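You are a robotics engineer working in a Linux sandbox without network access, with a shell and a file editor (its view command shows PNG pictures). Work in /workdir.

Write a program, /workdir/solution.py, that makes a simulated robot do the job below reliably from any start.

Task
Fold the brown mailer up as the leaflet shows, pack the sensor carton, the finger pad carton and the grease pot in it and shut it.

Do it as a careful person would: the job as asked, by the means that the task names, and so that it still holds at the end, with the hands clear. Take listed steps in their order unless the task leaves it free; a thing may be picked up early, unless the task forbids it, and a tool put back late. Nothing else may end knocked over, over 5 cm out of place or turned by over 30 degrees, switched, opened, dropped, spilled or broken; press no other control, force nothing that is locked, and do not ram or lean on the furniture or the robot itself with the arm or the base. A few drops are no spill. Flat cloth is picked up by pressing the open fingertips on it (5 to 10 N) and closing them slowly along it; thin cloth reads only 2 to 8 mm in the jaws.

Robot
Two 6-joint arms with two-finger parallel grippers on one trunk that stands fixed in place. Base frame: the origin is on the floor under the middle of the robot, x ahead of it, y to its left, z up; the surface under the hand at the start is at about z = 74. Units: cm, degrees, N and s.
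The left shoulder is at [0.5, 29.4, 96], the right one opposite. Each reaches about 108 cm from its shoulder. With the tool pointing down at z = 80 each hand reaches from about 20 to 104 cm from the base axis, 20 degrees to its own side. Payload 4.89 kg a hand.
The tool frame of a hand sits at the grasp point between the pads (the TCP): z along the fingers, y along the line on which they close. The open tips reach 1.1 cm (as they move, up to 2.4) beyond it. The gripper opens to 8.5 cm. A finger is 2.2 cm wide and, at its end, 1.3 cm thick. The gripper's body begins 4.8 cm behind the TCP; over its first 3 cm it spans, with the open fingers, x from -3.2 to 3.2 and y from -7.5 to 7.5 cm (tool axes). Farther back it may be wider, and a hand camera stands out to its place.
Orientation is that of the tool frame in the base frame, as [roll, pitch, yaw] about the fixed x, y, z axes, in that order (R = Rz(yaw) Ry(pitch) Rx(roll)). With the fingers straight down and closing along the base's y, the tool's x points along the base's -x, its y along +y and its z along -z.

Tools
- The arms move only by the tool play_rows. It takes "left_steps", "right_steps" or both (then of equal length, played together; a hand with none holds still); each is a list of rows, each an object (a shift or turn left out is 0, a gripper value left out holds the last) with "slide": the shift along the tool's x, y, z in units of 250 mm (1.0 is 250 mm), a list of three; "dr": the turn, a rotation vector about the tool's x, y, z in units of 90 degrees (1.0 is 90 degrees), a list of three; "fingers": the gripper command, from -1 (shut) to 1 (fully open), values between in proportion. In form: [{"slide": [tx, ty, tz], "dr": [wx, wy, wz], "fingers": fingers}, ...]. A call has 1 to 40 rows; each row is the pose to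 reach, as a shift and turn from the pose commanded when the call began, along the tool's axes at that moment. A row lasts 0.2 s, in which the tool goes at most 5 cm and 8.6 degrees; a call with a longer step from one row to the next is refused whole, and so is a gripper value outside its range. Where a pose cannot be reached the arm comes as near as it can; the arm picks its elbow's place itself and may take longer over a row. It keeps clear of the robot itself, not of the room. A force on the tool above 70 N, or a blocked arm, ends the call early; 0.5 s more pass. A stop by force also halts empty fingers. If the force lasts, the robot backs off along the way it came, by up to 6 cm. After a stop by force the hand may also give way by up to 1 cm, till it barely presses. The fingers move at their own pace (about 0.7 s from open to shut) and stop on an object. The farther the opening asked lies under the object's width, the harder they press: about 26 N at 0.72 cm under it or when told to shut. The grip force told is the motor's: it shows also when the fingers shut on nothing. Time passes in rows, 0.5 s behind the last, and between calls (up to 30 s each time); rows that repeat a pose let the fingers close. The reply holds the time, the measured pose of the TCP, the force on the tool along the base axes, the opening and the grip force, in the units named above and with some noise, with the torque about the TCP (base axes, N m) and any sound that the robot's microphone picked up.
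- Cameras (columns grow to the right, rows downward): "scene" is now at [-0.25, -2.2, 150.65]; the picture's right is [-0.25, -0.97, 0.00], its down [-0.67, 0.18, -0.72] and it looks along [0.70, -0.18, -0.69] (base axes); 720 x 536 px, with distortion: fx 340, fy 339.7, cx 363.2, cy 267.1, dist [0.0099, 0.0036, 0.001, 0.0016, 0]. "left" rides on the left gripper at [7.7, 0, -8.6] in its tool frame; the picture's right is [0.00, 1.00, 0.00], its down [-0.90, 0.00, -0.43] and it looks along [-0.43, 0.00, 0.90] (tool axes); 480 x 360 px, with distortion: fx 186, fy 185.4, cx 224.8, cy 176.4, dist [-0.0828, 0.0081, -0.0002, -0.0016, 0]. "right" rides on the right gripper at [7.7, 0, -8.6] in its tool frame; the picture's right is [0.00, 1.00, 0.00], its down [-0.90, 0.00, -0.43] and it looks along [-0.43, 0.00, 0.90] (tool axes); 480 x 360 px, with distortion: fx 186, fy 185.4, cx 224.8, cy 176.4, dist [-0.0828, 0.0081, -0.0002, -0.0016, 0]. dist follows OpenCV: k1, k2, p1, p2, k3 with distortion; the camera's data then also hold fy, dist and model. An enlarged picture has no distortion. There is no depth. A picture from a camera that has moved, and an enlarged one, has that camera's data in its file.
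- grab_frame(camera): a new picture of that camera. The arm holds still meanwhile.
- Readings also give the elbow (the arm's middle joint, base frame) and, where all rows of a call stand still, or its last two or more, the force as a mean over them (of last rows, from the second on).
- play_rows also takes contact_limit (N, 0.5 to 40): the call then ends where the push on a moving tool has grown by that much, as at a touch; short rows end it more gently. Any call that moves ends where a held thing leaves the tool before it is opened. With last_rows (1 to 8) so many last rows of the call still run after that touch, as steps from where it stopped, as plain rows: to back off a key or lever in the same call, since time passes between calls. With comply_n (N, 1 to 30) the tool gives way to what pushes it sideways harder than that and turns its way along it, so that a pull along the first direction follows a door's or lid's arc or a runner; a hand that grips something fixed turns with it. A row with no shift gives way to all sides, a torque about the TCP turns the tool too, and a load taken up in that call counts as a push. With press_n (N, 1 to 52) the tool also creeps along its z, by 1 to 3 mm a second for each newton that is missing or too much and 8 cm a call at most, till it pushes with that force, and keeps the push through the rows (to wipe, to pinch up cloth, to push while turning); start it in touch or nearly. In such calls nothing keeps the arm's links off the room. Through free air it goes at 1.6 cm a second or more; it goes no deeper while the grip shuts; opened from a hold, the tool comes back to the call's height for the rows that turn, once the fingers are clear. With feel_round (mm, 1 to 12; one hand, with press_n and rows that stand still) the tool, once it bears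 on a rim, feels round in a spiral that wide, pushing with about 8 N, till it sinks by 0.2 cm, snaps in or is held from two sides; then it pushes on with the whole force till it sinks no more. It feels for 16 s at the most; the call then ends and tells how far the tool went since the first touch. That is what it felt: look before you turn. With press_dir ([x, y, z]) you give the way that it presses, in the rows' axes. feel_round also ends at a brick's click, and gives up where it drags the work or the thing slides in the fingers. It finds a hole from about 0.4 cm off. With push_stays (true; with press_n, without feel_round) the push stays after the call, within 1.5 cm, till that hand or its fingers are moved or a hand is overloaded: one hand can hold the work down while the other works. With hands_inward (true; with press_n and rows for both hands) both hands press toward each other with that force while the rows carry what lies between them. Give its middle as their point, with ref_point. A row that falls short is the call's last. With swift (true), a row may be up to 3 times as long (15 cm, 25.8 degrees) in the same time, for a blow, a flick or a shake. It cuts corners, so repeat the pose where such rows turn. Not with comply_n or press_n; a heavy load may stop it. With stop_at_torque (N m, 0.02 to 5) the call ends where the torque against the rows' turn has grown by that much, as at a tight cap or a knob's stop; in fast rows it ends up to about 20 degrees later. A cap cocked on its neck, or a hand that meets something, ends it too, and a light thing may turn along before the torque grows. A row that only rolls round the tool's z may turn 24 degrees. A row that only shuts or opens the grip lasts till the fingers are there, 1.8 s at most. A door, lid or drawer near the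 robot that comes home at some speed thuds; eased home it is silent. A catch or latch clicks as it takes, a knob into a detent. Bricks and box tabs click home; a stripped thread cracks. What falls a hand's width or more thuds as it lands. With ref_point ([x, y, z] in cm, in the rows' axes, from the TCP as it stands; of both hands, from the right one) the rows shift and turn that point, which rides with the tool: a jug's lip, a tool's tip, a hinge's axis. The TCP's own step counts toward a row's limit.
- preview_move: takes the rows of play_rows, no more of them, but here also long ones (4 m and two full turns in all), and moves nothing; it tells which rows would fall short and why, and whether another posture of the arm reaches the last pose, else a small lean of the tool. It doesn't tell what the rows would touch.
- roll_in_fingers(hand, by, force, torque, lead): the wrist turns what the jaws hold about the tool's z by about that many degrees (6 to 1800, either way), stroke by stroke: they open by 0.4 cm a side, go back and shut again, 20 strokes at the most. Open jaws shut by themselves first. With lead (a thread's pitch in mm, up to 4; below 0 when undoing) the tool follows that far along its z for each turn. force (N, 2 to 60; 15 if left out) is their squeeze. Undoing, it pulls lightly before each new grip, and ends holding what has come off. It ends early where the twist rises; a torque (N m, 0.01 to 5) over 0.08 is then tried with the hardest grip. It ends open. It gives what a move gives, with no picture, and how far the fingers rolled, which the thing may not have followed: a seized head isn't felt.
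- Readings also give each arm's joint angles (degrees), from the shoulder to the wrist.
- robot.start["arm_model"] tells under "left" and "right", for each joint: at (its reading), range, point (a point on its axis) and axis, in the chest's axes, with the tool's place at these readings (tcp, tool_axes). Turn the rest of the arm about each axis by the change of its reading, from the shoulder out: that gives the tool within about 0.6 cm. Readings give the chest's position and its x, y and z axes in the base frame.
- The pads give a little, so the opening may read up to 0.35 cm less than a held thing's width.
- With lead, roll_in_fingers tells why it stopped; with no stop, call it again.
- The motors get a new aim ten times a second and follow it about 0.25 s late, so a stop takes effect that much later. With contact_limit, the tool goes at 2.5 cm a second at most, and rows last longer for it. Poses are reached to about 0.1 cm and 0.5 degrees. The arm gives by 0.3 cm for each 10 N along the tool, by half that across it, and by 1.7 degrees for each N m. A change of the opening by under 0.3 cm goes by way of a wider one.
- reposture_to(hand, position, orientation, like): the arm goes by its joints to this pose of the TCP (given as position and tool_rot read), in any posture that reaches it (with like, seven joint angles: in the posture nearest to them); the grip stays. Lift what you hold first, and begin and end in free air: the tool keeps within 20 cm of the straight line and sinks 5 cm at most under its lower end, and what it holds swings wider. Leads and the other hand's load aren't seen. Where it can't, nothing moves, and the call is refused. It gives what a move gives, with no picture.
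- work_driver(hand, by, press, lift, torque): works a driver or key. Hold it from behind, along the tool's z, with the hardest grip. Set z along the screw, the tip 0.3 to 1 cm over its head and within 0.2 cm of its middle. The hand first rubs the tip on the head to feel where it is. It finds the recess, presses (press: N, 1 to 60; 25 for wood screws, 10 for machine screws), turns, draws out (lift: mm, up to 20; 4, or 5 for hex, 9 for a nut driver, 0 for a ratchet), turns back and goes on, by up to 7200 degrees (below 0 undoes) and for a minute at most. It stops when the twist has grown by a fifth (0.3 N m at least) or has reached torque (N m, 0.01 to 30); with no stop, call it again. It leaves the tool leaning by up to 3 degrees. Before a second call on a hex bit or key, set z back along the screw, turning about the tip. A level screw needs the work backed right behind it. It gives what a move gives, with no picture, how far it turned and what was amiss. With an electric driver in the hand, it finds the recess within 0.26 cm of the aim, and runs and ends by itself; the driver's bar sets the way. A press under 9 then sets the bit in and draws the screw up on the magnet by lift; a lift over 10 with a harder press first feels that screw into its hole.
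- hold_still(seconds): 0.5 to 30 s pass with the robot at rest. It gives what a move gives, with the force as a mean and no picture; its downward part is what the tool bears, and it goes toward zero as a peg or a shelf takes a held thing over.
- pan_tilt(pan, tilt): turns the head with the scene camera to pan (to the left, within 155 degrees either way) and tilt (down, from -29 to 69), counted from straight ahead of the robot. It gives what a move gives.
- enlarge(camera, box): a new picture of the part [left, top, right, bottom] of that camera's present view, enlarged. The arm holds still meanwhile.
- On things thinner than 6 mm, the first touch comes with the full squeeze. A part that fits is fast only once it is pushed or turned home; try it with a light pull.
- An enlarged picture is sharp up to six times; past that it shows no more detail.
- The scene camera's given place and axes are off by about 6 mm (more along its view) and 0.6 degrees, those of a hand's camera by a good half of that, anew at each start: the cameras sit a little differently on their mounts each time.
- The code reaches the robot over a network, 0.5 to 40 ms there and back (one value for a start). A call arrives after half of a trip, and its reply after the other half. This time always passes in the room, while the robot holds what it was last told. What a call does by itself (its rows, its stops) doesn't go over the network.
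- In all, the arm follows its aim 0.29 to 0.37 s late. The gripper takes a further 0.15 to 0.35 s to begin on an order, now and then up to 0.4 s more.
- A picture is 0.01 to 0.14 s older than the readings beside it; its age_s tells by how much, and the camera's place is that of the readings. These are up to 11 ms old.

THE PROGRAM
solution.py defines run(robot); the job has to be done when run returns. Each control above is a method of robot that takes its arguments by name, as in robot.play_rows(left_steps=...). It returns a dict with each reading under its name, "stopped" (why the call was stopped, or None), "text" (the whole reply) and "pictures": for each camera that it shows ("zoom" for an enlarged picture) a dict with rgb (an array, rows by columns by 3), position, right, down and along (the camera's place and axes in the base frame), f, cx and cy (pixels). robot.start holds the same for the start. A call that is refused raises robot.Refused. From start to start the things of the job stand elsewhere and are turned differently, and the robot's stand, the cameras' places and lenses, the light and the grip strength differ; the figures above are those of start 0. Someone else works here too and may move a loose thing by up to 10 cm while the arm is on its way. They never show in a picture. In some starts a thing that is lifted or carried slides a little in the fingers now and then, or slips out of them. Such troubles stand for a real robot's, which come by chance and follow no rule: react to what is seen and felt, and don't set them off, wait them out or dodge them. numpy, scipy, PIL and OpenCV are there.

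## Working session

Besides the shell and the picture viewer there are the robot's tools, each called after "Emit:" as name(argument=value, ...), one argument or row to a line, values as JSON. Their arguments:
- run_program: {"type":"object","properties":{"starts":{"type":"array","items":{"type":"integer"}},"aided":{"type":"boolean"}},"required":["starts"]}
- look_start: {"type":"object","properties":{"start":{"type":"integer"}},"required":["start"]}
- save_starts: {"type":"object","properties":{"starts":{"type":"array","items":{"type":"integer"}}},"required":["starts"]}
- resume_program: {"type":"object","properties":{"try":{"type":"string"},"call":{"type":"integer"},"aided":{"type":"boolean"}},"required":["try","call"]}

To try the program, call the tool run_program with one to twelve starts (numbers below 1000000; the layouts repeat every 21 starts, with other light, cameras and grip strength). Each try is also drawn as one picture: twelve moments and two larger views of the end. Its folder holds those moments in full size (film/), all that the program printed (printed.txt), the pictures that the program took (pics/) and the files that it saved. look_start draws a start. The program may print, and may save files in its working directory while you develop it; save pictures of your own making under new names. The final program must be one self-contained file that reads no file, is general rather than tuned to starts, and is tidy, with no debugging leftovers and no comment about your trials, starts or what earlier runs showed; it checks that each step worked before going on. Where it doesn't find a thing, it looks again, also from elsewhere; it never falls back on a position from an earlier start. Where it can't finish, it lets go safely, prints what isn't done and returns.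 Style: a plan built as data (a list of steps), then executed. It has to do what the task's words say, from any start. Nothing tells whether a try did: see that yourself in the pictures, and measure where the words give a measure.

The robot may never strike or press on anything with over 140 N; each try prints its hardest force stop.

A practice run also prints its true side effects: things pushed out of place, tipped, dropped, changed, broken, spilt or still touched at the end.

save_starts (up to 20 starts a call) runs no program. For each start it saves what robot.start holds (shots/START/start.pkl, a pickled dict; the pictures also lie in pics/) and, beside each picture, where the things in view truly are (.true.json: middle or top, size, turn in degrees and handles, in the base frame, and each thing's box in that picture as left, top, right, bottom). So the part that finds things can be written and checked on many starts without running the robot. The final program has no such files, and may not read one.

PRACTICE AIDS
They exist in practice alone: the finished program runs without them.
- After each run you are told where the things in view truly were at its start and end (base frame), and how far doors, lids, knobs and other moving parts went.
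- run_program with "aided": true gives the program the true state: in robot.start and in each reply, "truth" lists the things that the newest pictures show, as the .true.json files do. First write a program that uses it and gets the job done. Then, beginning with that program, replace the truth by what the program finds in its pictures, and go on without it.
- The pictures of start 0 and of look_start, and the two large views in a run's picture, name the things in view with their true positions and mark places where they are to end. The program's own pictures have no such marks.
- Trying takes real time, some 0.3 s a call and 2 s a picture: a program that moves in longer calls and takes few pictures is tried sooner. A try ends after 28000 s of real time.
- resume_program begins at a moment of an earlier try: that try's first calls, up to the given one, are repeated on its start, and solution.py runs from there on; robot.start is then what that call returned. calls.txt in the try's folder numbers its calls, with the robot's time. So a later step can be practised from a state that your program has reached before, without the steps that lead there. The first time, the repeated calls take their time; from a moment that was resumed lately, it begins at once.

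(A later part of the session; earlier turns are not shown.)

```bash
cd /workdir; ls; ls src; ls runs | tail -15; wc -l src/*.py solution.py
```

```text
__pycache__
bev.py
build
dev
dt
exp
geo0.py
lg
m0.png
m1.png
mk
mont.py
ot
pics
rect.py
rect_raw.png
runs
sec
shots
show_true.py
solution.py
src
src_042
src_046
src_050
start0
sub.py
v.png
v2.png
a_geom.py
b_poses.py
c_eyes.py
d_rig.py
e1.py
e2.py
e_plans.py
f_job.py
g_run.py
t1.py
t10.py
t11.py
t12.py
t13.py
t14.py
t15.py
t16.py
t17.py
t18.py
t19.py
t2.py
t20.py
t21.py
t22.py
t23.py
t24.py
t25.py
t26.py
t27.py
t3.py
t4.py
t5.py
t6.py
t7.py
t8.py
t9.py
t_common.py
x_debug.py
050_start188
051_start179
052_start170
053_start174
053_start175
053_start177
053_start178
053_start181
053_start183
053_start184
053_start191
053_start200
053_start201
053_start203
053_start206
   265 src/a_geom.py
   131 src/b_poses.py
   321 src/c_eyes.py
   203 src/d_rig.py
    16 src/e1.py
     8 src/e2.py
   157 src/e_plans.py
   844 src/f_job.py
    61 src/g_run.py
    11 src/t1.py
    11 src/t10.py
     6 src/t11.py
     9 src/t12.py
    15 src/t13.py
    13 src/t14.py
    13 src/t15.py
    20 src/t16.py
    18 src/t17.py
    14 src/t18.py
    13 src/t19.py
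    16 src/t2.py
    17 src/t20.py
     5 src/t21.py
     7 src/t22.py
    11 src/t23.py
     5 src/t24.py
    16 src/t25.py
     9 src/t26.py
    12 src/t27.py
     9 src/t3.py
    17 src/t4.py
     7 src/t5.py
    15 src/t6.py
    43 src/t7.py
    10 src/t8.py
    71 src/t9.py
    31 src/t_common.py
    87 src/x_debug.py
  2071 solution.py
  4608 total
```

```bash
cd /workdir/src; cat f_job.py
```

```text
# ----------------------------------------------------------------------------------------------------------- the job

TRIES = 3
GOOD_FIT, FAIR_FIT = .68, .45
STRICTNESS = {'ear': (.7, .1), 'wing': (0., .7)}  # the least evidence for a crease, and how far another angle may lead
WHOLE_MAILER = np.array([(u, v, z) for u in (-23, 23) for v, z in ((-13, 0), (24, 0), (12, 18))], float)
SIDE_WALL_SPRUNG = {'outer wall': 51, 'wall top': 48, 'inner wall': 64}
LID_CREASES = ('back wall', 'lid', 'tuck flap')
RISING_LID = ((0, 0, 0), (0, 0, 45), (0, 0, 90), (32, 57, -8), (90, -36, 20))  # where these three may come to rest
CLOSING_LID = ((86, -36, 20), (88, -10, 20), (88, -20, 64), (88, 20, 64), (88, 54, 64), (90, 90, 90))
LID_STANDING = {'back wall': 88, 'lid': -38, 'tuck flap': 20, 'left back ear': -41, 'right back ear': -41}


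def cube(centre, half):
    return np.asarray(centre[:3]) + np.array(list(itertools.product((-half, half), (-half, half), (0, 3))))


def is_inside(place):
    """Whether a point of the mailer's frame lies over its floor."""
    return abs(place[0]) < 8 and abs(place[1]) < 4.6


class Job:
    """What is known of the mailer and the items, and the steps that change it."""

    def __init__(self, robot):
        self.rig = Rig(robot)
        self.frame = self.goal = self.table = self.view = None
        self.near, self.folds, self.attempt = RIGHT, {}, 0
        self.grasps = {}

    # Moves in the mailer's frame

    def move(self, side, poses, speed=4.5, spin=8., hold=0):
        stopped = self.rig.move(side, [self.frame.place(pose) for pose in poses], speed, spin, hold)
        if stopped:
            raise Trouble(stopped)

    def travel(self, goals, height):
        goals = {side: within_reach(side, self.frame.place(pose), .5) for side, pose in goals.items()}
        self.rig.travel(goals, self.frame.z + height)

    def force(self, side):
        return self.rig.force(side) @ self.frame.axes

    def pinch(self, side, poses, speed=4.5, hold=3):
        """Moves through poses that shut the fingers on the card."""
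        self.move(side, poses, speed, hold=hold)
        show(self, 'pinched')  #D
        if not self.rig.is_gripping(side):
            raise Trouble('the fingers missed the card')

    def hold_down(self, side, pose, height, force=42., preload=(0, 0, 0)):
        """Leaves a hand pressing on the card, and makes sure that the mailer is still where it was."""
        if not self.rig.is_pressing(side):
            self.travel({side: pose.shifted(UP * 1.3)}, height)
            self.rig.touch(side)
        self.rig.press(side, force, self.frame.axes @ preload)
        if not (self.is_in_place(self.rig.grab(NAMES[side])) or self.is_in_place(self.picture('scene'))):
            raise Trouble('the mailer has been moved')

    def let_go(self):
        for side in NAMES:
            if self.rig.is_pressing(side):
                self.rig.let_go(side)

    def stand_back(self, height=9.):
        self.let_go()
        self.travel({side: aside(side) for side in NAMES}, height)

    def go_home(self, *sides):
        goals = {side: home(side) for side in sides}
        away = {side: goal for side, goal in goals.items() if np.linalg.norm(self.rig.aims[side].p - goal.p) > 1}
        if away:
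            self.rig.travel(away, TABLE_HEIGHT + 22)

    def withdraw(self):
        """Puts a held item back, lets go of the card, and takes both hands up and away."""
        rig = self.rig
        for side in NAMES:
            rig.sync(side)
            if side in self.grasps:
                grasp = self.grasps.pop(side)
                if np.linalg.norm(grasp.p - rig.aims[side].p) > 1:
                    rig.travel({side: grasp.shifted(UP * 2.8)}, TABLE_HEIGHT + 19)
                    rig.move(side, [grasp], .4, contact_limit=4.)
            opening = rig.pose(side).opening
            rig.aims[side] = rig.aims[side]._replace(opening=opening)
            if opening > .1 and not rig.is_pressing(side):
                rig.move(side, [rig.aims[side]._replace(opening=min(opening + 2.5, 8.5))], hold=4)
        for side in sorted(NAMES, key=lambda each: (rig.is_pressing(each), -rig.aims[each].opening)):
            if rig.aims[side].tip[2] < TABLE_HEIGHT + 18:
                rig.move(side, [rig.aims[side].backed(5)], 1.)
        self.go_home(*NAMES)

    def recover(self, creases):
        """Gets ready for another go at a step: looks afresh at the mailer and at the step's creases."""
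        self.withdraw()
        if self.table is None:
            return
        self.find_mailer()
        if 'lid' in creases:
            self.recognise_lid(RISING_LID if 'back wall' in creases else CLOSING_LID)
        for crease in creases:
            if crease not in LID_CREASES:
                self.remeasure(crease)
        self.find_mailer(list(creases))
        if all(abs(angle) < 15 for angle in self.folds.values()):
            self.arrange()
        self.stand_back(20)

    # Looking

    def survey(self):
        """Finds the flat blank, the free part of the table and the items."""
        rig = self.rig
        views = [rig.view(camera, picture) for camera, picture in rig.lenses.items()]
        self.go_home(*NAMES)
        views += [rig.grab(name) for name in NAMES.values()]
        for bearing in (0, 40, -40, None):
            frame = search_mailer(views, {}, Frame(70, 0, TABLE_HEIGHT, 0), 120, 180)
            fits = [fit_mailer([view], frame, {}) for view in views]
            if max(fit[2] for fit in fits) > .8:
                break
            if bearing is None:
                raise Trouble('the flat mailer is nowhere to be seen')
            views.append(rig.face([70 * cos(bearing), 70 * sin(bearing), TABLE_HEIGHT]))
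        self.frame = max(fits, key=lambda fit: fit[2])[0]
        self.near = near_side(self.frame)
        rig.face([64, (self.frame.y - 22 * self.near) / 2, self.frame.z])
        views.append(rig.zoom('scene', cube(self.frame, 36)))
        top = map_table(views, self.frame)
        bare, region = top & ~footprint(self.frame, {}), distance_to(top) < 6
        sightings = {item: max((find_item(view, item, bare, self.frame.z, region) for view in views),
                               key=lambda sighting: sighting[0]) for item in ITEMS}
        self.table = Table(top, {item: frame for item, (fit, frame) in sightings.items() if fit > GOOD_FIT})
        for item in ITEMS:
            if item not in self.table.items:
                self.look_for(item)
                self.table = Table(top, self.table.items)
        self.goal = choose_work_frame(self.table, self.frame)
        note('survey', self.goal, [round(float(s[0]), 2) for s in sightings.values()])  #D
        show(self, 'survey')  #D

    def picture(self, camera):
        return self.rig.zoom(camera, self.frame.point(WHOLE_MAILER))

    def is_in_place(self, view):
        frame, _, support = fit_mailer([view], self.frame, self.folds, reaches=(.8, .5, .3))
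        show(self, f'held {support:.2f} {math.dist(frame[:2], self.frame[:2]):.2f}')  #D
        return support > .45 and math.dist(frame[:2], self.frame[:2]) < 1.2

    def find_mailer(self, loose=(), camera='scene'):
        """Measures where the mailer is, and the angles of some creases; searches round about if it has been moved."""
        self.view = self.picture(camera)
        frame, folds, support = fit_mailer([self.view], self.frame, self.folds, loose)
        for enough, radius, spin in ((.6, 14, 44), (.45, 40, 180)):
            if support < enough:
                wide = self.rig.zoom('scene', cube(self.frame, 22 + radius))
                start = search_mailer([wide], self.folds, self.frame, radius, spin)
                frame, folds, support = max(fit_mailer([wide], start, self.folds, loose), (frame, folds, support),
                                            key=lambda fit: fit[2])
        if support < .4:
            raise Trouble('the mailer does not look as it should')
        self.frame, self.folds = frame, folds
        show(self, f'found {support:.2f} ' + ' '.join(f'{folds[n]:.0f}' for n in loose))  #D

    def find_blank(self, side):
        """Measures where the flat blank is with the camera of a hand over it, which errs less than the head's."""
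        self.find_mailer(camera=NAMES[side])
        frame, _, support = fit_mailer([self.view], search_mailer([self.view], {}, self.frame, 5, 4), {})
        if support > .4:
            self.frame = frame
        show(self, f'found again {support:.2f}')  #D

    def evidence(self, crease):
        """How well the last view of the mailer bears out each angle of a crease."""
        return {angle: crease_evidence(self.view, self.frame, self.folds, crease, angle)
                for angle in range(-50, 121, 5)}

    def remeasure(self, crease):
        """Takes the angle of a crease that the last view's lines speak for, unless its silhouette is against it."""
        evidence = self.evidence(crease)

        def merit(angle):
            support = fit_mailer([self.view], self.frame, {**self.folds, crease: angle}, reaches=(.4,))[2]
            return evidence[angle] + 15 * support

        believed = min(evidence, key=lambda angle: abs(angle - self.folds.get(crease, 0.)))
        self.folds[crease] = max(believed, *sorted(evidence, key=evidence.get)[-6:], key=merit)

    def recognise_lid(self, postures):
        """Takes that posture of the back wall, the lid and the tuck flap which the last view speaks for."""
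        card = card_map(self.view, self.table.bare, self.frame)
        fits = [fit_mailer([self.view], self.frame, {**self.folds, **dict(zip(LID_CREASES, angles))}, LID_CREASES)
                for angles in postures]
        note('   lid', *[f'{card_cover(self.view, card, *fit[:2]):.0f}/{fit[2]:.2f}' for fit in fits])  #D
        self.folds = max(fits, key=lambda fit: card_cover(self.view, card, *fit[:2]) + 90 * fit[2])[1]

    def expect(self, angles):
        """Checks by sight that creases stand at their angles."""
        self.folds.update(angles)
        self.find_mailer(list(angles))
        for crease, wanted in angles.items():
            evidence = self.evidence(crease)
            score = max(evidence[angle] for angle in evidence if abs(angle - wanted) <= 18)
            note(f'   ex {crease} {max(evidence, key=evidence.get)} ' + '%.1f/%.1f' % tuple(max(s for a, s in evidence.items() if (abs(a - wanted) > 18) == far) for far in (False, True)))  #D
            least, slack = STRICTNESS.get(crease.split()[-1], (.7, .7))
            if score < max(least, max(evidence.values()) - slack):
                raise Trouble(f'the {crease} is not seen where it should stand')

    def calibrate(self):
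        """Works out how the cameras really sit, from several views of the flat blank."""
        near, views = self.near, []
        self.travel({-near: aside(-near).shifted([-near * 12, 0, 6])}, 20)
        for u, v, z, camera in ((2, 6, 22, (near, 0)), (12, 2, 14, FRONT), (4, 6, 22, (-near, -.2))):
            self.travel({near: tip_at([near * u, v, z], attitude(camera))}, 14)
            self.rig.wait(.5)
            views.append(self.rig.grab(NAMES[near]))
        self.stand_back()
        views += [self.rig.grab(NAMES[-near]), self.picture('scene')]
        cameras, faces = list(self.rig.mounts), mailer_faces({})

        def model(values):
            trial = Frame(*values[:2], self.frame.z, values[2])
            return [trial.point(face) for face in faces], dict(zip(cameras, values[3:].reshape(-1, 6)))

        spread = np.concatenate([[2, 2, 5], *(np.full(6, .8 if camera == 'scene' else .4) for camera in cameras)])
        values, support = fit_outline(views, [view.tone for view in views], model,
                                      [self.frame.x, self.frame.y, self.frame.yaw, *np.zeros(18)], spread,
                                      (2., 1.5, 1., .6, .4, .3, .2, .2))
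        if support < .7:
            raise Trouble('the views of the blank do not agree')
        self.frame, self.rig.mounts = Frame(*values[:2], self.frame.z, values[2]), model(values)[1]
        show(self, f'calibrated {support:.2f} {np.round(values[3:], 2)}')  #D

    def sight(self, item, camera, centre, radius):
        """Looks for an item round a place, and notes where it is if it is seen."""
        view = self.rig.zoom(camera, cube(centre, radius + 4))
        bare = self.table.bare & (self.table.room > 2) & (distance_to(footprint(self.frame, self.folds)) > 2)
        region = (np.linalg.norm(GRID - centre[:2], axis=2) < radius) & (self.table.inside > -3)
        fit, frame = find_item(view, item, bare, self.frame.z, region)
        sighted(self, item, camera, fit, frame)  #D
        seen_well = fit > GOOD_FIT or fit > FAIR_FIT and (math.dist(frame[:2], centre[:2]) < 2
                                                          or is_inside(self.frame.local(frame.origin)))
        if seen_well:
            self.table.items[item] = frame
        return seen_well

    def look_for(self, item):
        """Finds an item with the head's camera, or else with a hand's, from one place after another."""
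        last = self.table.items.pop(item, None)
        self.go_home(*NAMES)
        if last and self.sight(item, 'scene', last, 15) or self.sight(item, 'scene', self.frame, 55):
            return
        spots = [self.frame.point([u, v, 0]) for u in (0, -30, 30, -52, 52) for v in (0, 22)]
        spots = [spot for spot in spots if on_grid(self.table.inside, [spot]) > -6]
        for spot in [last.origin, *spots] if last else spots:
            side = min(NAMES, key=lambda each: np.linalg.norm(spot - arm_base(each)))
            inward = unit((arm_base(side) - spot) * (1, 1, 0))
            pose = tip_at(spot + inward * 14 + UP * 26, attitude(inward, 20))
            if reachable(side, [pose]) and self.table.headroom(hand_balls(pose), self.frame.z) > 0:
                self.go_home(-side)
                self.rig.travel({side: pose}, self.frame.z + 26)
                if self.sight(item, NAMES[side], spot, 24):
                    return
        raise Trouble(f'the {item.name} is nowhere to be seen')

    def locate(self, item, side):
        """Looks for an item with the camera of a hand that is over it, and then everywhere; gives if it was there."""
        there = self.sight(item, NAMES[side], self.where(item), 12)
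        if not there:
            self.look_for(item)
        return there

    def where(self, item):
        if item not in self.table.items:
            self.look_for(item)
        return self.table.items[item]

    def place_of(self, item):
        return self.frame.local(self.where(item).origin)

    # Handling the items

    def obstacles(self, item=None, folds=None):
        """Balls that stand for the raised parts of the mailer and, if an item is named, for the other items."""
        card = np.vstack(mailer_faces(folds or self.folds))
        balls = [[*point, .1] for point in self.frame.point(card[card[:, 2] > 1])] + [[0, 0, 0, 0]]
< truncated lines 291-554 >
...     under = self.lift_flap(side, pivot, FRONT, 5.2, finger, (side * 4, 0))
        self.move(side, [under(angle) for angle in [*range(58, 157, 8), 157]], .8, hold=3)
        self.rig.wait(7)
        show(self, 'over')  #D
        self.move(side, [under(angle) for angle in (150, 130, 110, 90, 70)] + [under(70).raised(8)], 1.5)
        self.folds.update({'left front ear': -32, 'right front ear': -32})
        self.stand_back()

    def fold_ears(self, side):
        """Bends both ears at one end far inward, so that they spring back to square."""
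        self.hold_down(-side, flap_holder(-side), 8)
        for end in (1, -1):
            sweep, back = ear_sweep(side, end), behind_ear(side, end, 125)
            self.travel({side: sweep[0]}, 8)
            self.move(side, sweep[1:], 1.2, hold=2)
            self.rig.wait(4)
            show(self, 'ear over')  #D
            self.move(side, [behind_ear(side, end, 145), back, back.raised(7.5)], 1.2, hold=2)
        self.stand_back()

    def crease_side_wall(self, side):
        """Raises a side wall by its inner half and breaks the two creases of its top."""
        rig, out = self.rig, (side, 0)

        def finger(point):
            return outer_pad(side, point, 5, 5.)

        def on_inner(outer, inner, along=5.6, opening=0., up=.35):
            point = np.array([side * 9.08, -.5, CARD / 2]) + along * spoke(out, outer) + up * spoke(out, inner)
            return outer_pad(side, point, 90 - inner, opening)

        self.hold_down(-side, floor_holder(-side), 8, preload=(side * 4, 0, 0))
        self.travel({side: beyond_tab(side)}, 9)
        pivot = self.crease_flap(side, (side * 14.52, 0), out, 5.53, out)
        self.travel({side: finger(np.array([side * 20.8, -2.5, 2.]))}, 5)
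        self.lift_flap(side, pivot - (0, 2.5, 0), out, 5.33, finger)
        self.move(side, [on_inner(0, 58, 5.7, 5, 3.6), on_inner(0, 66, 5.7, 4, 2.8)], .8, hold=1)
        self.pinch(side, [on_inner(0, 66, 5.6, 3, 1.8)] + [on_inner(0, 66, 5.5, opening, 1.2) for opening in (2, 1, 0)],
                   .8, 4)
        up = ((15, 72), (30, 82), (45, 90), (60, 96), (75, 101), (86, 104))
        self.move(side, [on_inner(*angles) for angles in up], .8, hold=2)
        rig.wait(5)
        show(self, 'up')  #D
        self.pinch(side, [on_inner(outer, 106) for outer in (72, 58, 44)], .8, 1)
        touched = None
        for along in np.arange(5.4, 2.7, -.2):
            self.move(side, [on_inner(44, 106, along)], .5, hold=2)
            push, at = self.force(side) @ spoke(out, 44), self.frame.local(rig.pose(side).p) @ spoke(out, 44)
            if touched is None and push > 4:
                touched = at
            feel.append(f'{(touched or at) - at:.2f}/{push:.0f}')  #D
            if push > 40 or touched is not None and touched - at > np.interp(push, [18, 28], [.55, .75]):
                break
        note('   push', *feel); feel.clear()  #D
        if touched is None:
            raise Trouble('the side wall gave no resistance')
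        rig.wait(4)
        show(self, f'compressed {along:.1f}')  #D
        self.move(side, [on_inner(47, 106, 5.2), on_inner(47, 106, 5.2, 3)], .5, hold=3)
        self.move(side, [on_inner(47, 106, 5.2, 3, 7)], 2., hold=1)
        self.folds.update({f'{NAMES[side]} {name}': angle
                           for name, angle in (('outer wall', 45), ('wall top', 58), ('inner wall', -8))})
        rig.clicked = False
        show(self, 'off')  #D

    def roll_side_wall(self, side):
        """Rolls a creased side wall over the ears between the fingers and works its tab into the floor's slot.

        The tab rides on the floor till it drops in, so the fingers rise as they shut and then draw the wall down.
        """
        rig = self.rig
        self.travel({side: astride_wall(side, 3.4, 45, 4.5, 9)}, 11)
        self.move(side, [astride_wall(side, 3.4, 45, 4.5)], .8, hold=2)
        show(self, 'V')  #D
        for stage in ((3.2, 30, 4.3), (3., 15, 4.), (2.2, 0, 3.6), (1.2, 0, 3.2), (1., 0, 2.2)):
            self.move(side, [astride_wall(side, *stage)], .6, 5., hold=1)
        show(self, 'astride')  #D
        closing = [astride_wall(side, 1.3, 0, 1.6), astride_wall(side, 1.6, 0, 1.1), round_wall(side, 1.9, .7),
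                   round_wall(side, 2.2, 0.)]
        self.move(side, closing, .15, hold=3)
        show(self, f'shut o{rig.pose(side).opening:.2f}')  #D
        if not rig.clicked:
            self.move(side, [round_wall(side, 1.2, 0.)], .15, hold=2)
            show(self, f'down o{rig.pose(side).opening:.2f}')  #D
        self.move(side, [round_wall(side, 2., 3.)], .3, hold=3)
        self.move(side, [round_wall(side, 7., 3.)], 2.)
        show(self, 'open')  #D
        if not rig.clicked:
            self.move(side, [tip_at([side * 8.2, 0, 6.4], attitude(FRONT))], hold=4)
            self.move(side, [tip_at([side * 8.2, 0, 4.75], attitude(FRONT))], .2, hold=3)
            show(self, 'top')  #D

    def has_sprung(self, side):
        """Whether the last view of the mailer shows a side wall as it stands when its tab is free."""
        sprung = {f'{NAMES[side]} {name}': angle for name, angle in SIDE_WALL_SPRUNG.items()}
        return crease_evidence(self.view, self.frame, {**self.folds, **sprung}, *next(iter(sprung.items()))) > 2.5

    def lock_side_wall(self, side):
        """Rolls a side wall in till its tab is heard to click."""
        rig = self.rig
        rig.clicked = rig.clicked and not self.has_sprung(side)
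        for _ in range(TRIES):
            if not rig.clicked:
                self.hold_down(-side, floor_holder(-side), 8, 22.)
                self.roll_side_wall(side)
        if not rig.clicked:
            raise Trouble("the side wall's tab did not click home")
        self.folds.update({f'{NAMES[side]} wall top': 90, f'{NAMES[side]} inner wall': 90})
        self.stand_back()

    def check_side_walls(self):
        for side in filter(self.has_sprung, NAMES):
            self.lock_side_wall(side)
            self.expect({f'{NAMES[side]} outer wall': 90})
        self.folds.update(zip(LID_CREASES, CLOSING_LID[0]))

    # Packing

    def pack(self, item, u, end=None):
        self.put_in(item, u)
        if end:
            self.push_aside(item, end)

    def put_in(self, item, u):
        """Puts an item on the mailer's floor at u."""
        for _ in range(3 * TRIES):
            place = self.place_of(item)
            show(self, f'at {np.round(place[:2], 1)}')  #D
            if math.dist(place[:2], (u, .4)) < 1.5:
                return
            side = self.pick(item, upright=True)
            if side is None and is_inside(self.place_of(item)):
                return
            if side is None:
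                self.park(item, distance_to(footprint(self.frame, self.folds)) < 4)
                continue
            start = self.rig.aims[side]
            rise, round_end = start.p[2] - self.frame.z + CARD + .05, math.copysign(22, self.place_of(item)[0])
            end, before, corner = (self.frame.place(Pose(np.array([*spot, rise]), attitude(FRONT), 0.))
                                   for spot in ((u, .4), (u, -11), (round_end, -9)))
            way = [start.shifted(UP * 6.6), None] if is_inside(self.place_of(item)) else (
                self.clear_way(side, start, before, 6.6, [corner]))
            if way is None:
                raise Trouble(f'there is no way to carry the {item.name}')
            self.carry(side, item, way[:-1] + [end.shifted(UP * 6.6), end])
        raise Trouble(f'the {item.name} does not stay in the mailer')

    def push_aside(self, item, end):
        """Pushes a packed carton toward an end of the mailer, short of where the lid's wing comes down."""
        side = min(NAMES, key=lambda each: np.linalg.norm(self.rig.aims[each].p - self.frame.origin))

        def finger(u, v, z):
            return tip_at([end * u, v, z], attitude(FRONT))

        for _ in range(TRIES + 1):
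            self.see_inside(item, side, finger(2, 1, 13)._replace(opening=8.5))
            (u, v, _), askew = self.place_of(item), self.table.items[item].yaw - self.frame.yaw
            half = (item.width * abs(cos(askew)) + item.length * abs(sin(askew))) / 2
            show(self, f'aside {u:.1f} {v:.1f} {half:.1f}')  #D
            if end * u + half > 6.7:
                return
            entry, v = end * u - half - 2.1, np.clip(v, -1.5, 1.5)
            self.move(side, [finger(entry, v, 9)], hold=4)
            self.move(side, [finger(entry, v, 3.2)], 2.5, hold=1)
            if not self.rig.move(side, [self.frame.place(finger(entry, v, 1.15))], .5, contact_limit=4.):
                self.move(side, [finger(7.5 - 2 * half - 1.3, v, 1.15)], .5, hold=2)
                self.move(side, [finger(7.5 - 2 * half - 1.9, v, 1.4)], .5)
        raise Trouble(f'the {item.name} does not slide aside')

    def see_inside(self, item, side, lookout):
        """Makes sure, with the camera of a hand at a pose over the mailer, that an item lies in it."""
        for _ in range(TRIES):
            if np.linalg.norm(self.rig.aims[side].p - self.frame.point(lookout.p)) > .5:
                self.travel({side: lookout}, 13)
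            there = self.locate(item, side)
            if not is_inside(self.place_of(item)):
                break
            if there:
                return
            self.go_home(-side)
        raise Trouble(f'the {item.name} is not seen in the mailer')

    def check_packing(self):
        self.stand_back(14)
        for item in ITEMS:
            self.see_inside(item, self.near, tip_at([0, 1, 14], attitude(FRONT), 8.5))
        self.stand_back(14)

    # Shutting

    def hold_rim(self, overhang=0.):
        self.hold_down(-self.near, rim_holder(-self.near, overhang), 9, 22.)

    def hand_over(self, side):
        """This hand takes the upright lid from the other one."""
        ready = on_lid(side, 3.)
        self.move(side, [ready.backed(8).shifted([side * 6, 0, 0]), ready.backed(7.5), ready], 2., hold=1)
        self.pinch(side, [on_lid(side)], hold=4)
        self.move(-side, [on_lid(-side, 3.)], hold=3)
        self.move(-side, [on_lid(-side, 3.).backed(7.5), on_lid(-side).backed(8).shifted([-side * 10, 0, 0])], 2.)

    def bend_wing(self, side):
        first, last = behind_wing(side, 0), behind_wing(side, 75)
        self.rig.move(side, [self.rig.aims[side].raised(self.frame.z + 10)], 3.)
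        self.move(side, [first.shifted([side * du, dv, dz]) for du, dv, dz in ((5, -3, 2), (3.5, 1, 0), (0, 1, 0))], 3.,
                  hold=1)
        self.move(side, [behind_wing(side, angle) for angle in [*range(0, 136, 15), 151]], .8, hold=1)
        self.rig.wait(8)
        show(self, 'wing over')  #D
        self.move(side, [behind_wing(side, angle) for angle in (135, 115, 95)] + [last, last.shifted([side * 6, -2, 2])],
                  1.5, hold=1)

    def fold_lid_flaps(self):
        """Holds the lid upright with one hand while the other bends a wing, then bends the tuck flap."""
        side = self.near
        self.find_mailer()
        self.hold_rim(.4)
        self.take_lid(side, 3., on_lid(side))
        self.let_go()
        for each in (-side, side):
            self.bend_wing(each)
            self.hand_over(each)
        self.folds.update({'lid': 0, 'tuck flap': 0, 'left lid wing': 88, 'right lid wing': 88})
        self.hold_rim(.5)
        self.move(side, [on_lid(side, .9)], hold=2)
        self.move(side, [on_tuck(side, 90, 0, .9)], .8, 5., hold=1)
        self.pinch(side, [on_tuck(side, 90, 0)])
        self.move(side, [on_tuck(side, 90 - 5 * k, 12 * k) for k in range(1, 11)], 1.5, hold=1)
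        self.rig.wait(6)
        show(self, 'tuck over')  #D
        self.move(side, [on_tuck(side, 40 + 6 * k, 120 - 10 * k) for k in range(1, 6)], 1.5, hold=1)
        self.move(side, [on_tuck(side, 70, 70, 4.)], hold=3)
        self.move(side, [on_tuck(side, 70, 70, 4.).backed(6.2)], 1.5, hold=1)
        self.travel({side: aside(side)}, 22)

    def shut_lid(self):
        """Swings the lid down, squeezes the tuck flap so that it passes inside the front wall, and presses it home."""
        side, start = self.near, min(self.folds['back wall'] + self.folds['lid'], 140)

        def behind(lid, opening=8.4):
            return behind_lid(side, lid, np.interp(lid, [60, 110], [1.2, 3.]),
                              np.interp(lid, [110, 125, 143], [-5, -12, -20]), opening)

        def ease(poses, speed, spin, hold):
            self.move(side, poses, speed, spin, hold)
            show(self, 'shutting')  #D
            if np.linalg.norm(self.force(side)) > 12:
                raise Trouble('the lid has caught on something')

        self.hold_rim()
        self.travel({side: behind(start).shifted(spoke((0, 1), start - 90) * 1.5)}, 22)
        ease([behind(lid) for lid in np.linspace(start, max(start, 125), 9)], 1.5, 8., 1)
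        ease([behind(143)], 1., 8., 1)
        ease([behind(143, opening) for opening in (7.5, 6.5, 5.7, 5.2)], 1., 8., 3)
        for lid, tuck, down in ((143, 64, 3.2), (143, 80, 2.9), (143, 98, 2.6), (144, 116, 2.3), (152, 116, 2.2),
                                (160, 114, 1.9), (165, 109, 1.7)):
            ease([across_corner(side, lid, tuck, 3., down)], .4, 4., 2)
        for lid, lean in ((167, 20), (171, 5), (176, -8), (180, -10)):
            ease([behind_lid(side, lid, 2.5, lean, 4.5)], .5, 5., 2)
        self.rig.wait(8)
        self.rig.let_go(side)
        self.stand_back(12)
        self.check_lid()

    def check_lid(self):
        """Looks at the lid from one side, since the head sees a lid that is ajar within the outline of a shut one."""
        self.folds.update(zip(LID_CREASES, CLOSING_LID[-1]))
        self.find_mailer()
        side = max(NAMES, key=lambda each: on_grid(self.table.room, [self.frame.point([-each * 22, 0, 0])]))
        self.travel({side: tip_at([side * 13, 2, 13], attitude(FRONT, 25, [side, 0]))}, 14)
        view = self.rig.grab(NAMES[side])
        self.stand_back(14)
        card = card_map(view, self.table.bare, self.frame)
        covers = {lid: card_cover(view, card, self.frame, {**self.folds, 'lid': lid}) for lid in range(30, 91, 5)}
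        note('   covers', side, *[f'{c:.0f}' for c in covers.values()])  #D
        if max(covers.values()) > covers[90] + 15:
            raise Trouble('the lid has sprung open again')

    def square_front(self):
        """Pushes the front wall upright again, which the tuck flap has bent outward on its way in."""
        side = self.near
        self.hold_rim()
        ready, home_in = (pushing(np.array([side * 3, v, 3.8]), (0, -1, 0), attitude(FRONT)) for v in (-7., -5.))
        self.travel({side: ready}, 9)
        show(self, 'ready')  #D
        self.rig.move(side, [self.frame.place(home_in)], .15, hold=8)
        show(self, 'squared')  #D
        self.rig.wait(3)
        self.move(side, [ready], .5, hold=1)
        show(self, 'off')  #D
        self.stand_back(12)
```

```bash
cd /workdir/src; sed -n 288,558p f_job.py
```

```text
        """Balls that stand for the raised parts of the mailer and, if an item is named, for the other items."""
        card = np.vstack(mailer_faces(folds or self.folds))
        balls = [[*point, .1] for point in self.frame.point(card[card[:, 2] > 1])] + [[0, 0, 0, 0]]
        for other, place in self.table.items.items():
            if item not in (None, other):
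                balls += [[*place.point([u * (other.width / 2 - 1.1), v * (other.length / 2 - 1.1), 1.1]), 1.2]
                          for u in (-1, 1) for v in (-1, 0, 1)]
        return np.array(balls)

    def pick(self, item, upright=False):
        """Takes an item in the fingers; gives the hand, or None if no hand can take it."""
        rig, watching = self.rig, None
        for _ in range(4 * TRIES):
            grasp = choose_grasp(item, self.where(item), self.table, self.obstacles(item), upright)
            if grasp is None:
                return None
            side, pose = grasp
            above = pose.backed(10)
            if side != watching or np.linalg.norm(rig.aims[side].p - above.p) > 3:
                self.go_home(-side)
                rig.travel({side: above._replace(opening=8.5)}, self.frame.z + 19)
            else:
                rig.move(side, [above, pose.backed(3.2)], 3., hold=1)
                if not rig.move(side, [pose], .5, contact_limit=6.):
                    rig.move(side, [pose._replace(opening=0.)], hold=6)
                    show(self, f'gripped {rig.pose(side).opening:.2f}')  #D
                    if rig.pose(side).opening > item.width - .6:
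                        self.grasps[side] = rig.aims[side]
                        return side
                rig.move(side, [rig.aims[side]._replace(opening=pose.opening)], hold=4)
                rig.move(side, [above], 3., hold=2)
            watching = side if self.locate(item, side) else None
        raise Trouble(f'the {item.name} could not be gripped')

    def carry(self, side, item, poses):
        """Carries the held item through poses, sets it down at the last, and looks where it has ended up."""
        rig, frame = self.rig, self.table.items[item]
        poses = [pose._replace(opening=0.) for pose in poses]
        stopped = rig.move(side, [*poses[:-1], poses[-1].shifted(UP * 2.8)], 3.5, hold=1, carrying=True)
        if rig.has_load(side):
            if stopped:
                raise Trouble(stopped)
            rig.move(side, [poses[-1]], .4, hold=1, carrying=True, contact_limit=4.)
            show(self, f'set down {rig.pose(side).opening:.2f} {rig.aims[side].p[2] - poses[-1].p[2]:.2f}')  #D
        else:
            print(f'The {item.name} has slipped from the fingers.')
            note('SLIP', item.name)  #D
        del self.grasps[side]
        hand = rig.aims[side]._replace(opening=max(rig.pose(side).opening, item.width) + .8)
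        rig.move(side, [hand], hold=5)
        clear, above = (lifted(side, hand, self.frame.z + height) for height in (8, 13))
        rig.move(side, [clear, above._replace(opening=8.5)], 3., hold=3)
        self.table.items[item] = Frame(*hand.p[:2], frame.z, frame.yaw)
        self.locate(item, side)

    def clear_way(self, side, start, end, lift, detours=()):
        """A low way for a hand with an item that keeps clear of the mailer and of what else stands on the table."""
        card, ways = np.vstack([self.obstacles(), arm_balls(-side, self.rig.aims[-side])]), []
        for height, via in [(lift, [])] + [(lift, [pose]) for pose in detours] + [(12., []), (19., [])]:
            corners = [lifted(side, pose, pose.tip[2] + height) for pose in (start, *via, end)]
            way = corners[:1] + [pose for a, b in zip(corners, corners[1:]) for pose in crossing(side, a, b)]
            rows = stepped(start, way + [end], 3.)
            balls = [np.vstack([arm_balls(side, row), [*row.tip + UP * 2.6, 3.4]]) for row in rows]
            if reachable(side, rows, .2) and all(gap(each, card) > 0 for each in balls):
                headroom = min(self.table.headroom(each[-1:], self.frame.z) for each in balls[len(balls) // 4:])
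                ways.append((min(headroom, 0.), way + [end]))
        return max(ways, key=lambda each: each[0])[1] if ways else None

    def park(self, item, taken):
        """Sets an item down away from the taken cells, where an upright hand reaches it; gives if it got there."""
        side = self.pick(item)
        if side is None:
            raise Trouble(f'the {item.name} is out of reach')
        start, frame = self.rig.aims[side], self.table.items[item]
        spot = np.append(choose_parking(item, self.table, side, taken), frame.z)
        for spin in (0, 30, -30, 60, -60, 90, -90):
            R = turn(UP, spin)
            way = self.clear_way(side, start, Pose(spot + R @ (start.p - frame.origin), R @ start.R, 0.), 4.)
            if way:
                self.carry(side, item, way)
                return math.dist(self.where(item)[:2], spot[:2]) < 2.5
        raise Trouble(f'there is no way to move the {item.name}')

    def arrange(self):
        """Moves the items that are in the way, and slides the blank to where it will be folded."""
        parked = []
        for _ in range(4 * TRIES):
            there = math.dist(self.frame[:2], self.goal[:2]) < 1.2 and abs(wrap(self.frame.yaw - self.goal.yaw)) < 3
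            path, side, pose = ([self.frame], None, None) if there else choose_slide(self.table, self.frame, self.goal)
            taken = distance_to(footprint(self.goal, {})) < 4.5
            taken |= np.any([footprint(frame, {}) for frame in path], 0)
            to_move = [item for item in ITEMS
                       if on_grid(distance_to(taken), [self.where(item)]) < (1 if item in parked else 5)]
            if to_move:
                if self.park(to_move[0], taken):
                    parked.append(to_move[0])
            elif there:
                return
            else:
                self.slide(side, pose, path)
        raise Trouble('the blank does not stay where it can be folded')

    def bring_near(self):
        """Moves those items that could not be taken upright once the lid stands in the way."""
        for item in ITEMS:
            for _ in range(TRIES):
                if (choose_grasp(item, self.where(item), self.table, self.obstacles(item, LID_STANDING), True)
                        or self.park(item, distance_to(footprint(self.frame, {})) < 4.5)):
                    break
        self.arrange()

    def slide(self, side, pose, path):
        """Drags the blank along a path of frames under the fingertips, unless it has been moved meanwhile."""
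        rig, planned = self.rig, self.frame
        self.go_home(-side)
        self.travel({side: pose.raised(14)}, 20)
        self.find_blank(side)
        if math.dist(planned[:2], self.frame[:2]) > 2.5 or abs(wrap(planned.yaw - self.frame.yaw)) > 5:
            return
        self.move(side, [pose.shifted(UP * 1.2)], 3., hold=1)
        rig.touch(side)
        options = rig.pressing(side, 20.)
        rig.move(side, [rig.aims[side]], hold=3, **options)
        depth = rig.aims[side].p[2] - self.frame.place(pose).p[2]
        rig.move(side, [frame.place(pose).shifted(UP * depth) for frame in path], 1.2, 5., hold=1, **options)
        self.frame = min(path, key=lambda frame: np.linalg.norm(frame.point(pose.p) - rig.aims[side].p))
        rig.let_go(side)
        show(self, 'slid')  #D
        self.move(side, [pose.raised(20)], hold=2)
        self.find_blank(side)

    # Folding

    def feel_edge(self, side, level, beyond):
        """Skims a finger over the table toward a flat flap's edge; gives how far out of place that is, or None.

        beyond gives the hand's pose for a distance beyond the edge and a height.
        """
        self.move(side, [beyond(.9, .5)], 1.5, hold=2)
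        self.rig.sync(side)
        height = .03
        for distance in (.7, .45, *np.arange(-.25, -1.3, -.2)):
            self.move(side, [beyond(distance, height)], .3, hold=2)
            force = self.force(side)
            clearance = self.rig.pose(side).p[2] - self.frame.place(beyond(0, 0)).p[2]
            feel.append(f'{clearance:.2f}/{force[2]:.0f}')  #D
            if distance < 0 and force @ level > 3:
                return distance + force @ level / 30
            height = max(-.25, height + (force[2] / 40 if force[2] > 1.5 else .02 - clearance))
        return None

    def crease_flap(self, side, hinge, out, length, camera=FRONT):
        """Bends a flat flap by friction on its edge, so that it stays ajar; gives its crease's place as felt."""
        hinge, level = np.array([*hinge, 0.]), spoke(out, 0)

        def finger(point):
            return pushing(point, level, attitude(camera))

        def beyond(distance, height):
            return finger(hinge + level * (length + distance) + UP * height)

        edge = self.feel_edge(side, level, beyond)
        note('   feel', *feel); feel.clear()  #D
        if edge is None:
            return hinge
        pivot, radius = hinge + level * edge, length - .4
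        for _ in range(TRIES):
            self.move(side, [finger(pivot + level * radius - UP * .03)], hold=2)
            note(f'   bite {self.force(side) @ level:.1f}')  #D
            radius -= max(0., 9 - self.force(side) @ level) / 30
            arc = [finger(pivot + spoke(out, angle) * radius - UP * .03)
                   for angle in (0, 0, 1.5, 3.5, 6, 9, 13, 18, 24, 30, 36, 42)]
            self.move(side, arc, hold=2)
            show(self, f'42 {edge:.2f} {self.force(side) @ spoke(out, 42):.1f}')  #D
            bent = self.force(side) @ spoke(out, 42) > 2
            self.move(side, [arc[-1].shifted(level * 1.2 - UP * .8), beyond(edge + .7, 1.), beyond(edge + .6, .3)], 1.,
                      hold=1)
            if bent:
                break
            self.move(side, [beyond(edge + .5, .03)], .15, hold=1)
            radius -= .1
        return pivot

    def lift_flap(self, side, pivot, out, length, finger, drift=(0, 0)):
        """Gets under a flap that is ajar and lifts it to 50 degrees.

        finger gives the hand's pose for a point of contact. The result gives the pose for any angle of the flap.
        """
        def under(angle):
            centre = pivot + np.array([*drift, 0]) * np.clip((angle - 70) / 50, 0, 1)
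            point = centre + spoke(out, angle) * (length - np.interp(angle, [30, 50], [.25, 0]) - (angle > 90))
            sink = np.interp(angle, [45, 90], [.7, 1]) if angle <= 90 else np.interp(angle, [90, 180], [0, .15])
            return finger(np.append(point[:2], max(.12, point[2] - sink)))

        self.move(side, [under(0).shifted(spoke(out, 0) * .8)], 1.5, hold=1)
        self.move(side, [under(angle) for angle in (0, 8, 13, 18, 24, 30, 36, 43, 50)], .7, hold=3)
        show(self, '50')  #D
        return under

    def take_lid(self, side, u, grip, to_wall=86.):
        """Pinches the tuck flap, stands the lid upright by it, and slides the fingers down to a grip on the lid."""
        wall = self.folds.get('back wall', 0.)
        lid = wall + self.folds.get('lid', 0.)
        lean = 90 - lid - self.folds['tuck flap']

        def on_flap(part, opening=0., short=1.4):
            angles = wall + (to_wall - wall) * part, lid + (92 - lid) * part + 12 * sin(180 * part)
            return over_ridge(side, u, *angles, -short, lean * (1 - part), opening)

        above = on_flap(0, 7., 6.5)
        self.travel({side: above}, above.tip[2] + 1)
        self.move(side, [on_flap(0, 7.)], 1.5, hold=1)
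        self.pinch(side, [on_flap(0, opening) for opening in (5, 3, 1.5, 0)])
        self.move(side, [on_flap(part) for part in np.linspace(0, 1, 11)], 1.8, hold=1)
        show(self, 'upright')  #D
        self.move(side, [on_flap(1, 1.7)], hold=2)
        show(self, 'opened')  #D
        self.move(side, [grip._replace(opening=1.7)], .8, 5., hold=1)
        self.pinch(side, [grip])

    def raise_back_wall(self):
        """Lifts the lid by its tuck flap, then folds the back wall far over, since its crease springs back."""
        side = self.near

        def finger(point):
            return pushing(point, (0, 1, 0), attitude(FRONT))

        def lid(wall, angle, opening=0.):
            return over_ridge(side, 1., wall, angle, 1.5, 90. - angle, opening)

        flat = self.folds.get('back wall', 0.) < 15
        self.travel({side: finger(np.array([side, 26., 2.])) if flat else aside(side)}, 12)
        self.hold_down(-side, standing(-side * 4.5, -3, attitude(FRONT, 35, [-side * .7, -1])), 9, preload=(0, -4, 0))
        if flat:
            under = self.lift_flap(side, self.crease_flap(side, (side, 20.25), (0, 1), 4.85), (0, 1), 4.85, finger)
            self.move(side, [under(angle) for angle in [*range(58, 135, 8), 135]], .8, hold=3)
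            self.move(side, [under(110), under(85), under(60)], 1.8)
            self.folds.update({'back wall': 0., 'lid': 0., 'tuck flap': 90.})
        if self.folds['lid'] < 25:
            self.take_lid(side, 1., lid(90, 90))
        else:
            buckled = self.folds['back wall']
            self.take_lid(side, 1., lid(buckled, 90), buckled)
            self.move(side, [lid(wall, 90) for wall in np.linspace(buckled, 90, 6)], .8, hold=2)
            show(self, 'unbuckled')  #D
        over = ((95, 85), (105, 80), (120, 78), (135, 80), (148, 84), (157, 87), (165, 89))
        self.move(side, [lid(*angles) for angles in over], .8, hold=2)
        self.rig.wait(8)
        show(self, 'over')  #D
        self.move(side, [lid(*angles) for angles in ((150, 85), (130, 77), (112, 70), (98, 64))], 1.2)
        self.move(side, [lid(98, 64, 4.)], hold=3)
        self.move(side, [lid(98, 64, 4.).backed(8)], 1.5)
        self.folds.update(LID_STANDING)
        self.let_go()
        self.travel({side: aside(side)}, 22)
        self.stand_back()

    def raise_front_wall(self):
        side = self.near

        def finger(point):
            return pushing(point, (0, -1, 0), attitude(FRONT))

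        self.travel({side: finger(np.array([side * 7.6, -8, 5.]))}, 9)
        self.hold_down(-side, standing(-side * 3.5, 2.7, attitude(FRONT, 33, [-side, -.15])), 9, preload=(0, 4, 0))
        pivot = self.crease_flap(side, (side * 2.6, -5.1), FRONT, 5.2)
        under = self.lift_flap(side, pivot, FRONT, 5.2, finger, (side * 4, 0))
        self.move(side, [under(angle) for angle in [*range(58, 157, 8), 157]], .8, hold=3)
        self.rig.wait(7)
        show(self, 'over')  #D
        self.move(side, [under(angle) for angle in (150, 130, 110, 90, 70)] + [under(70).raised(8)], 1.5)
```

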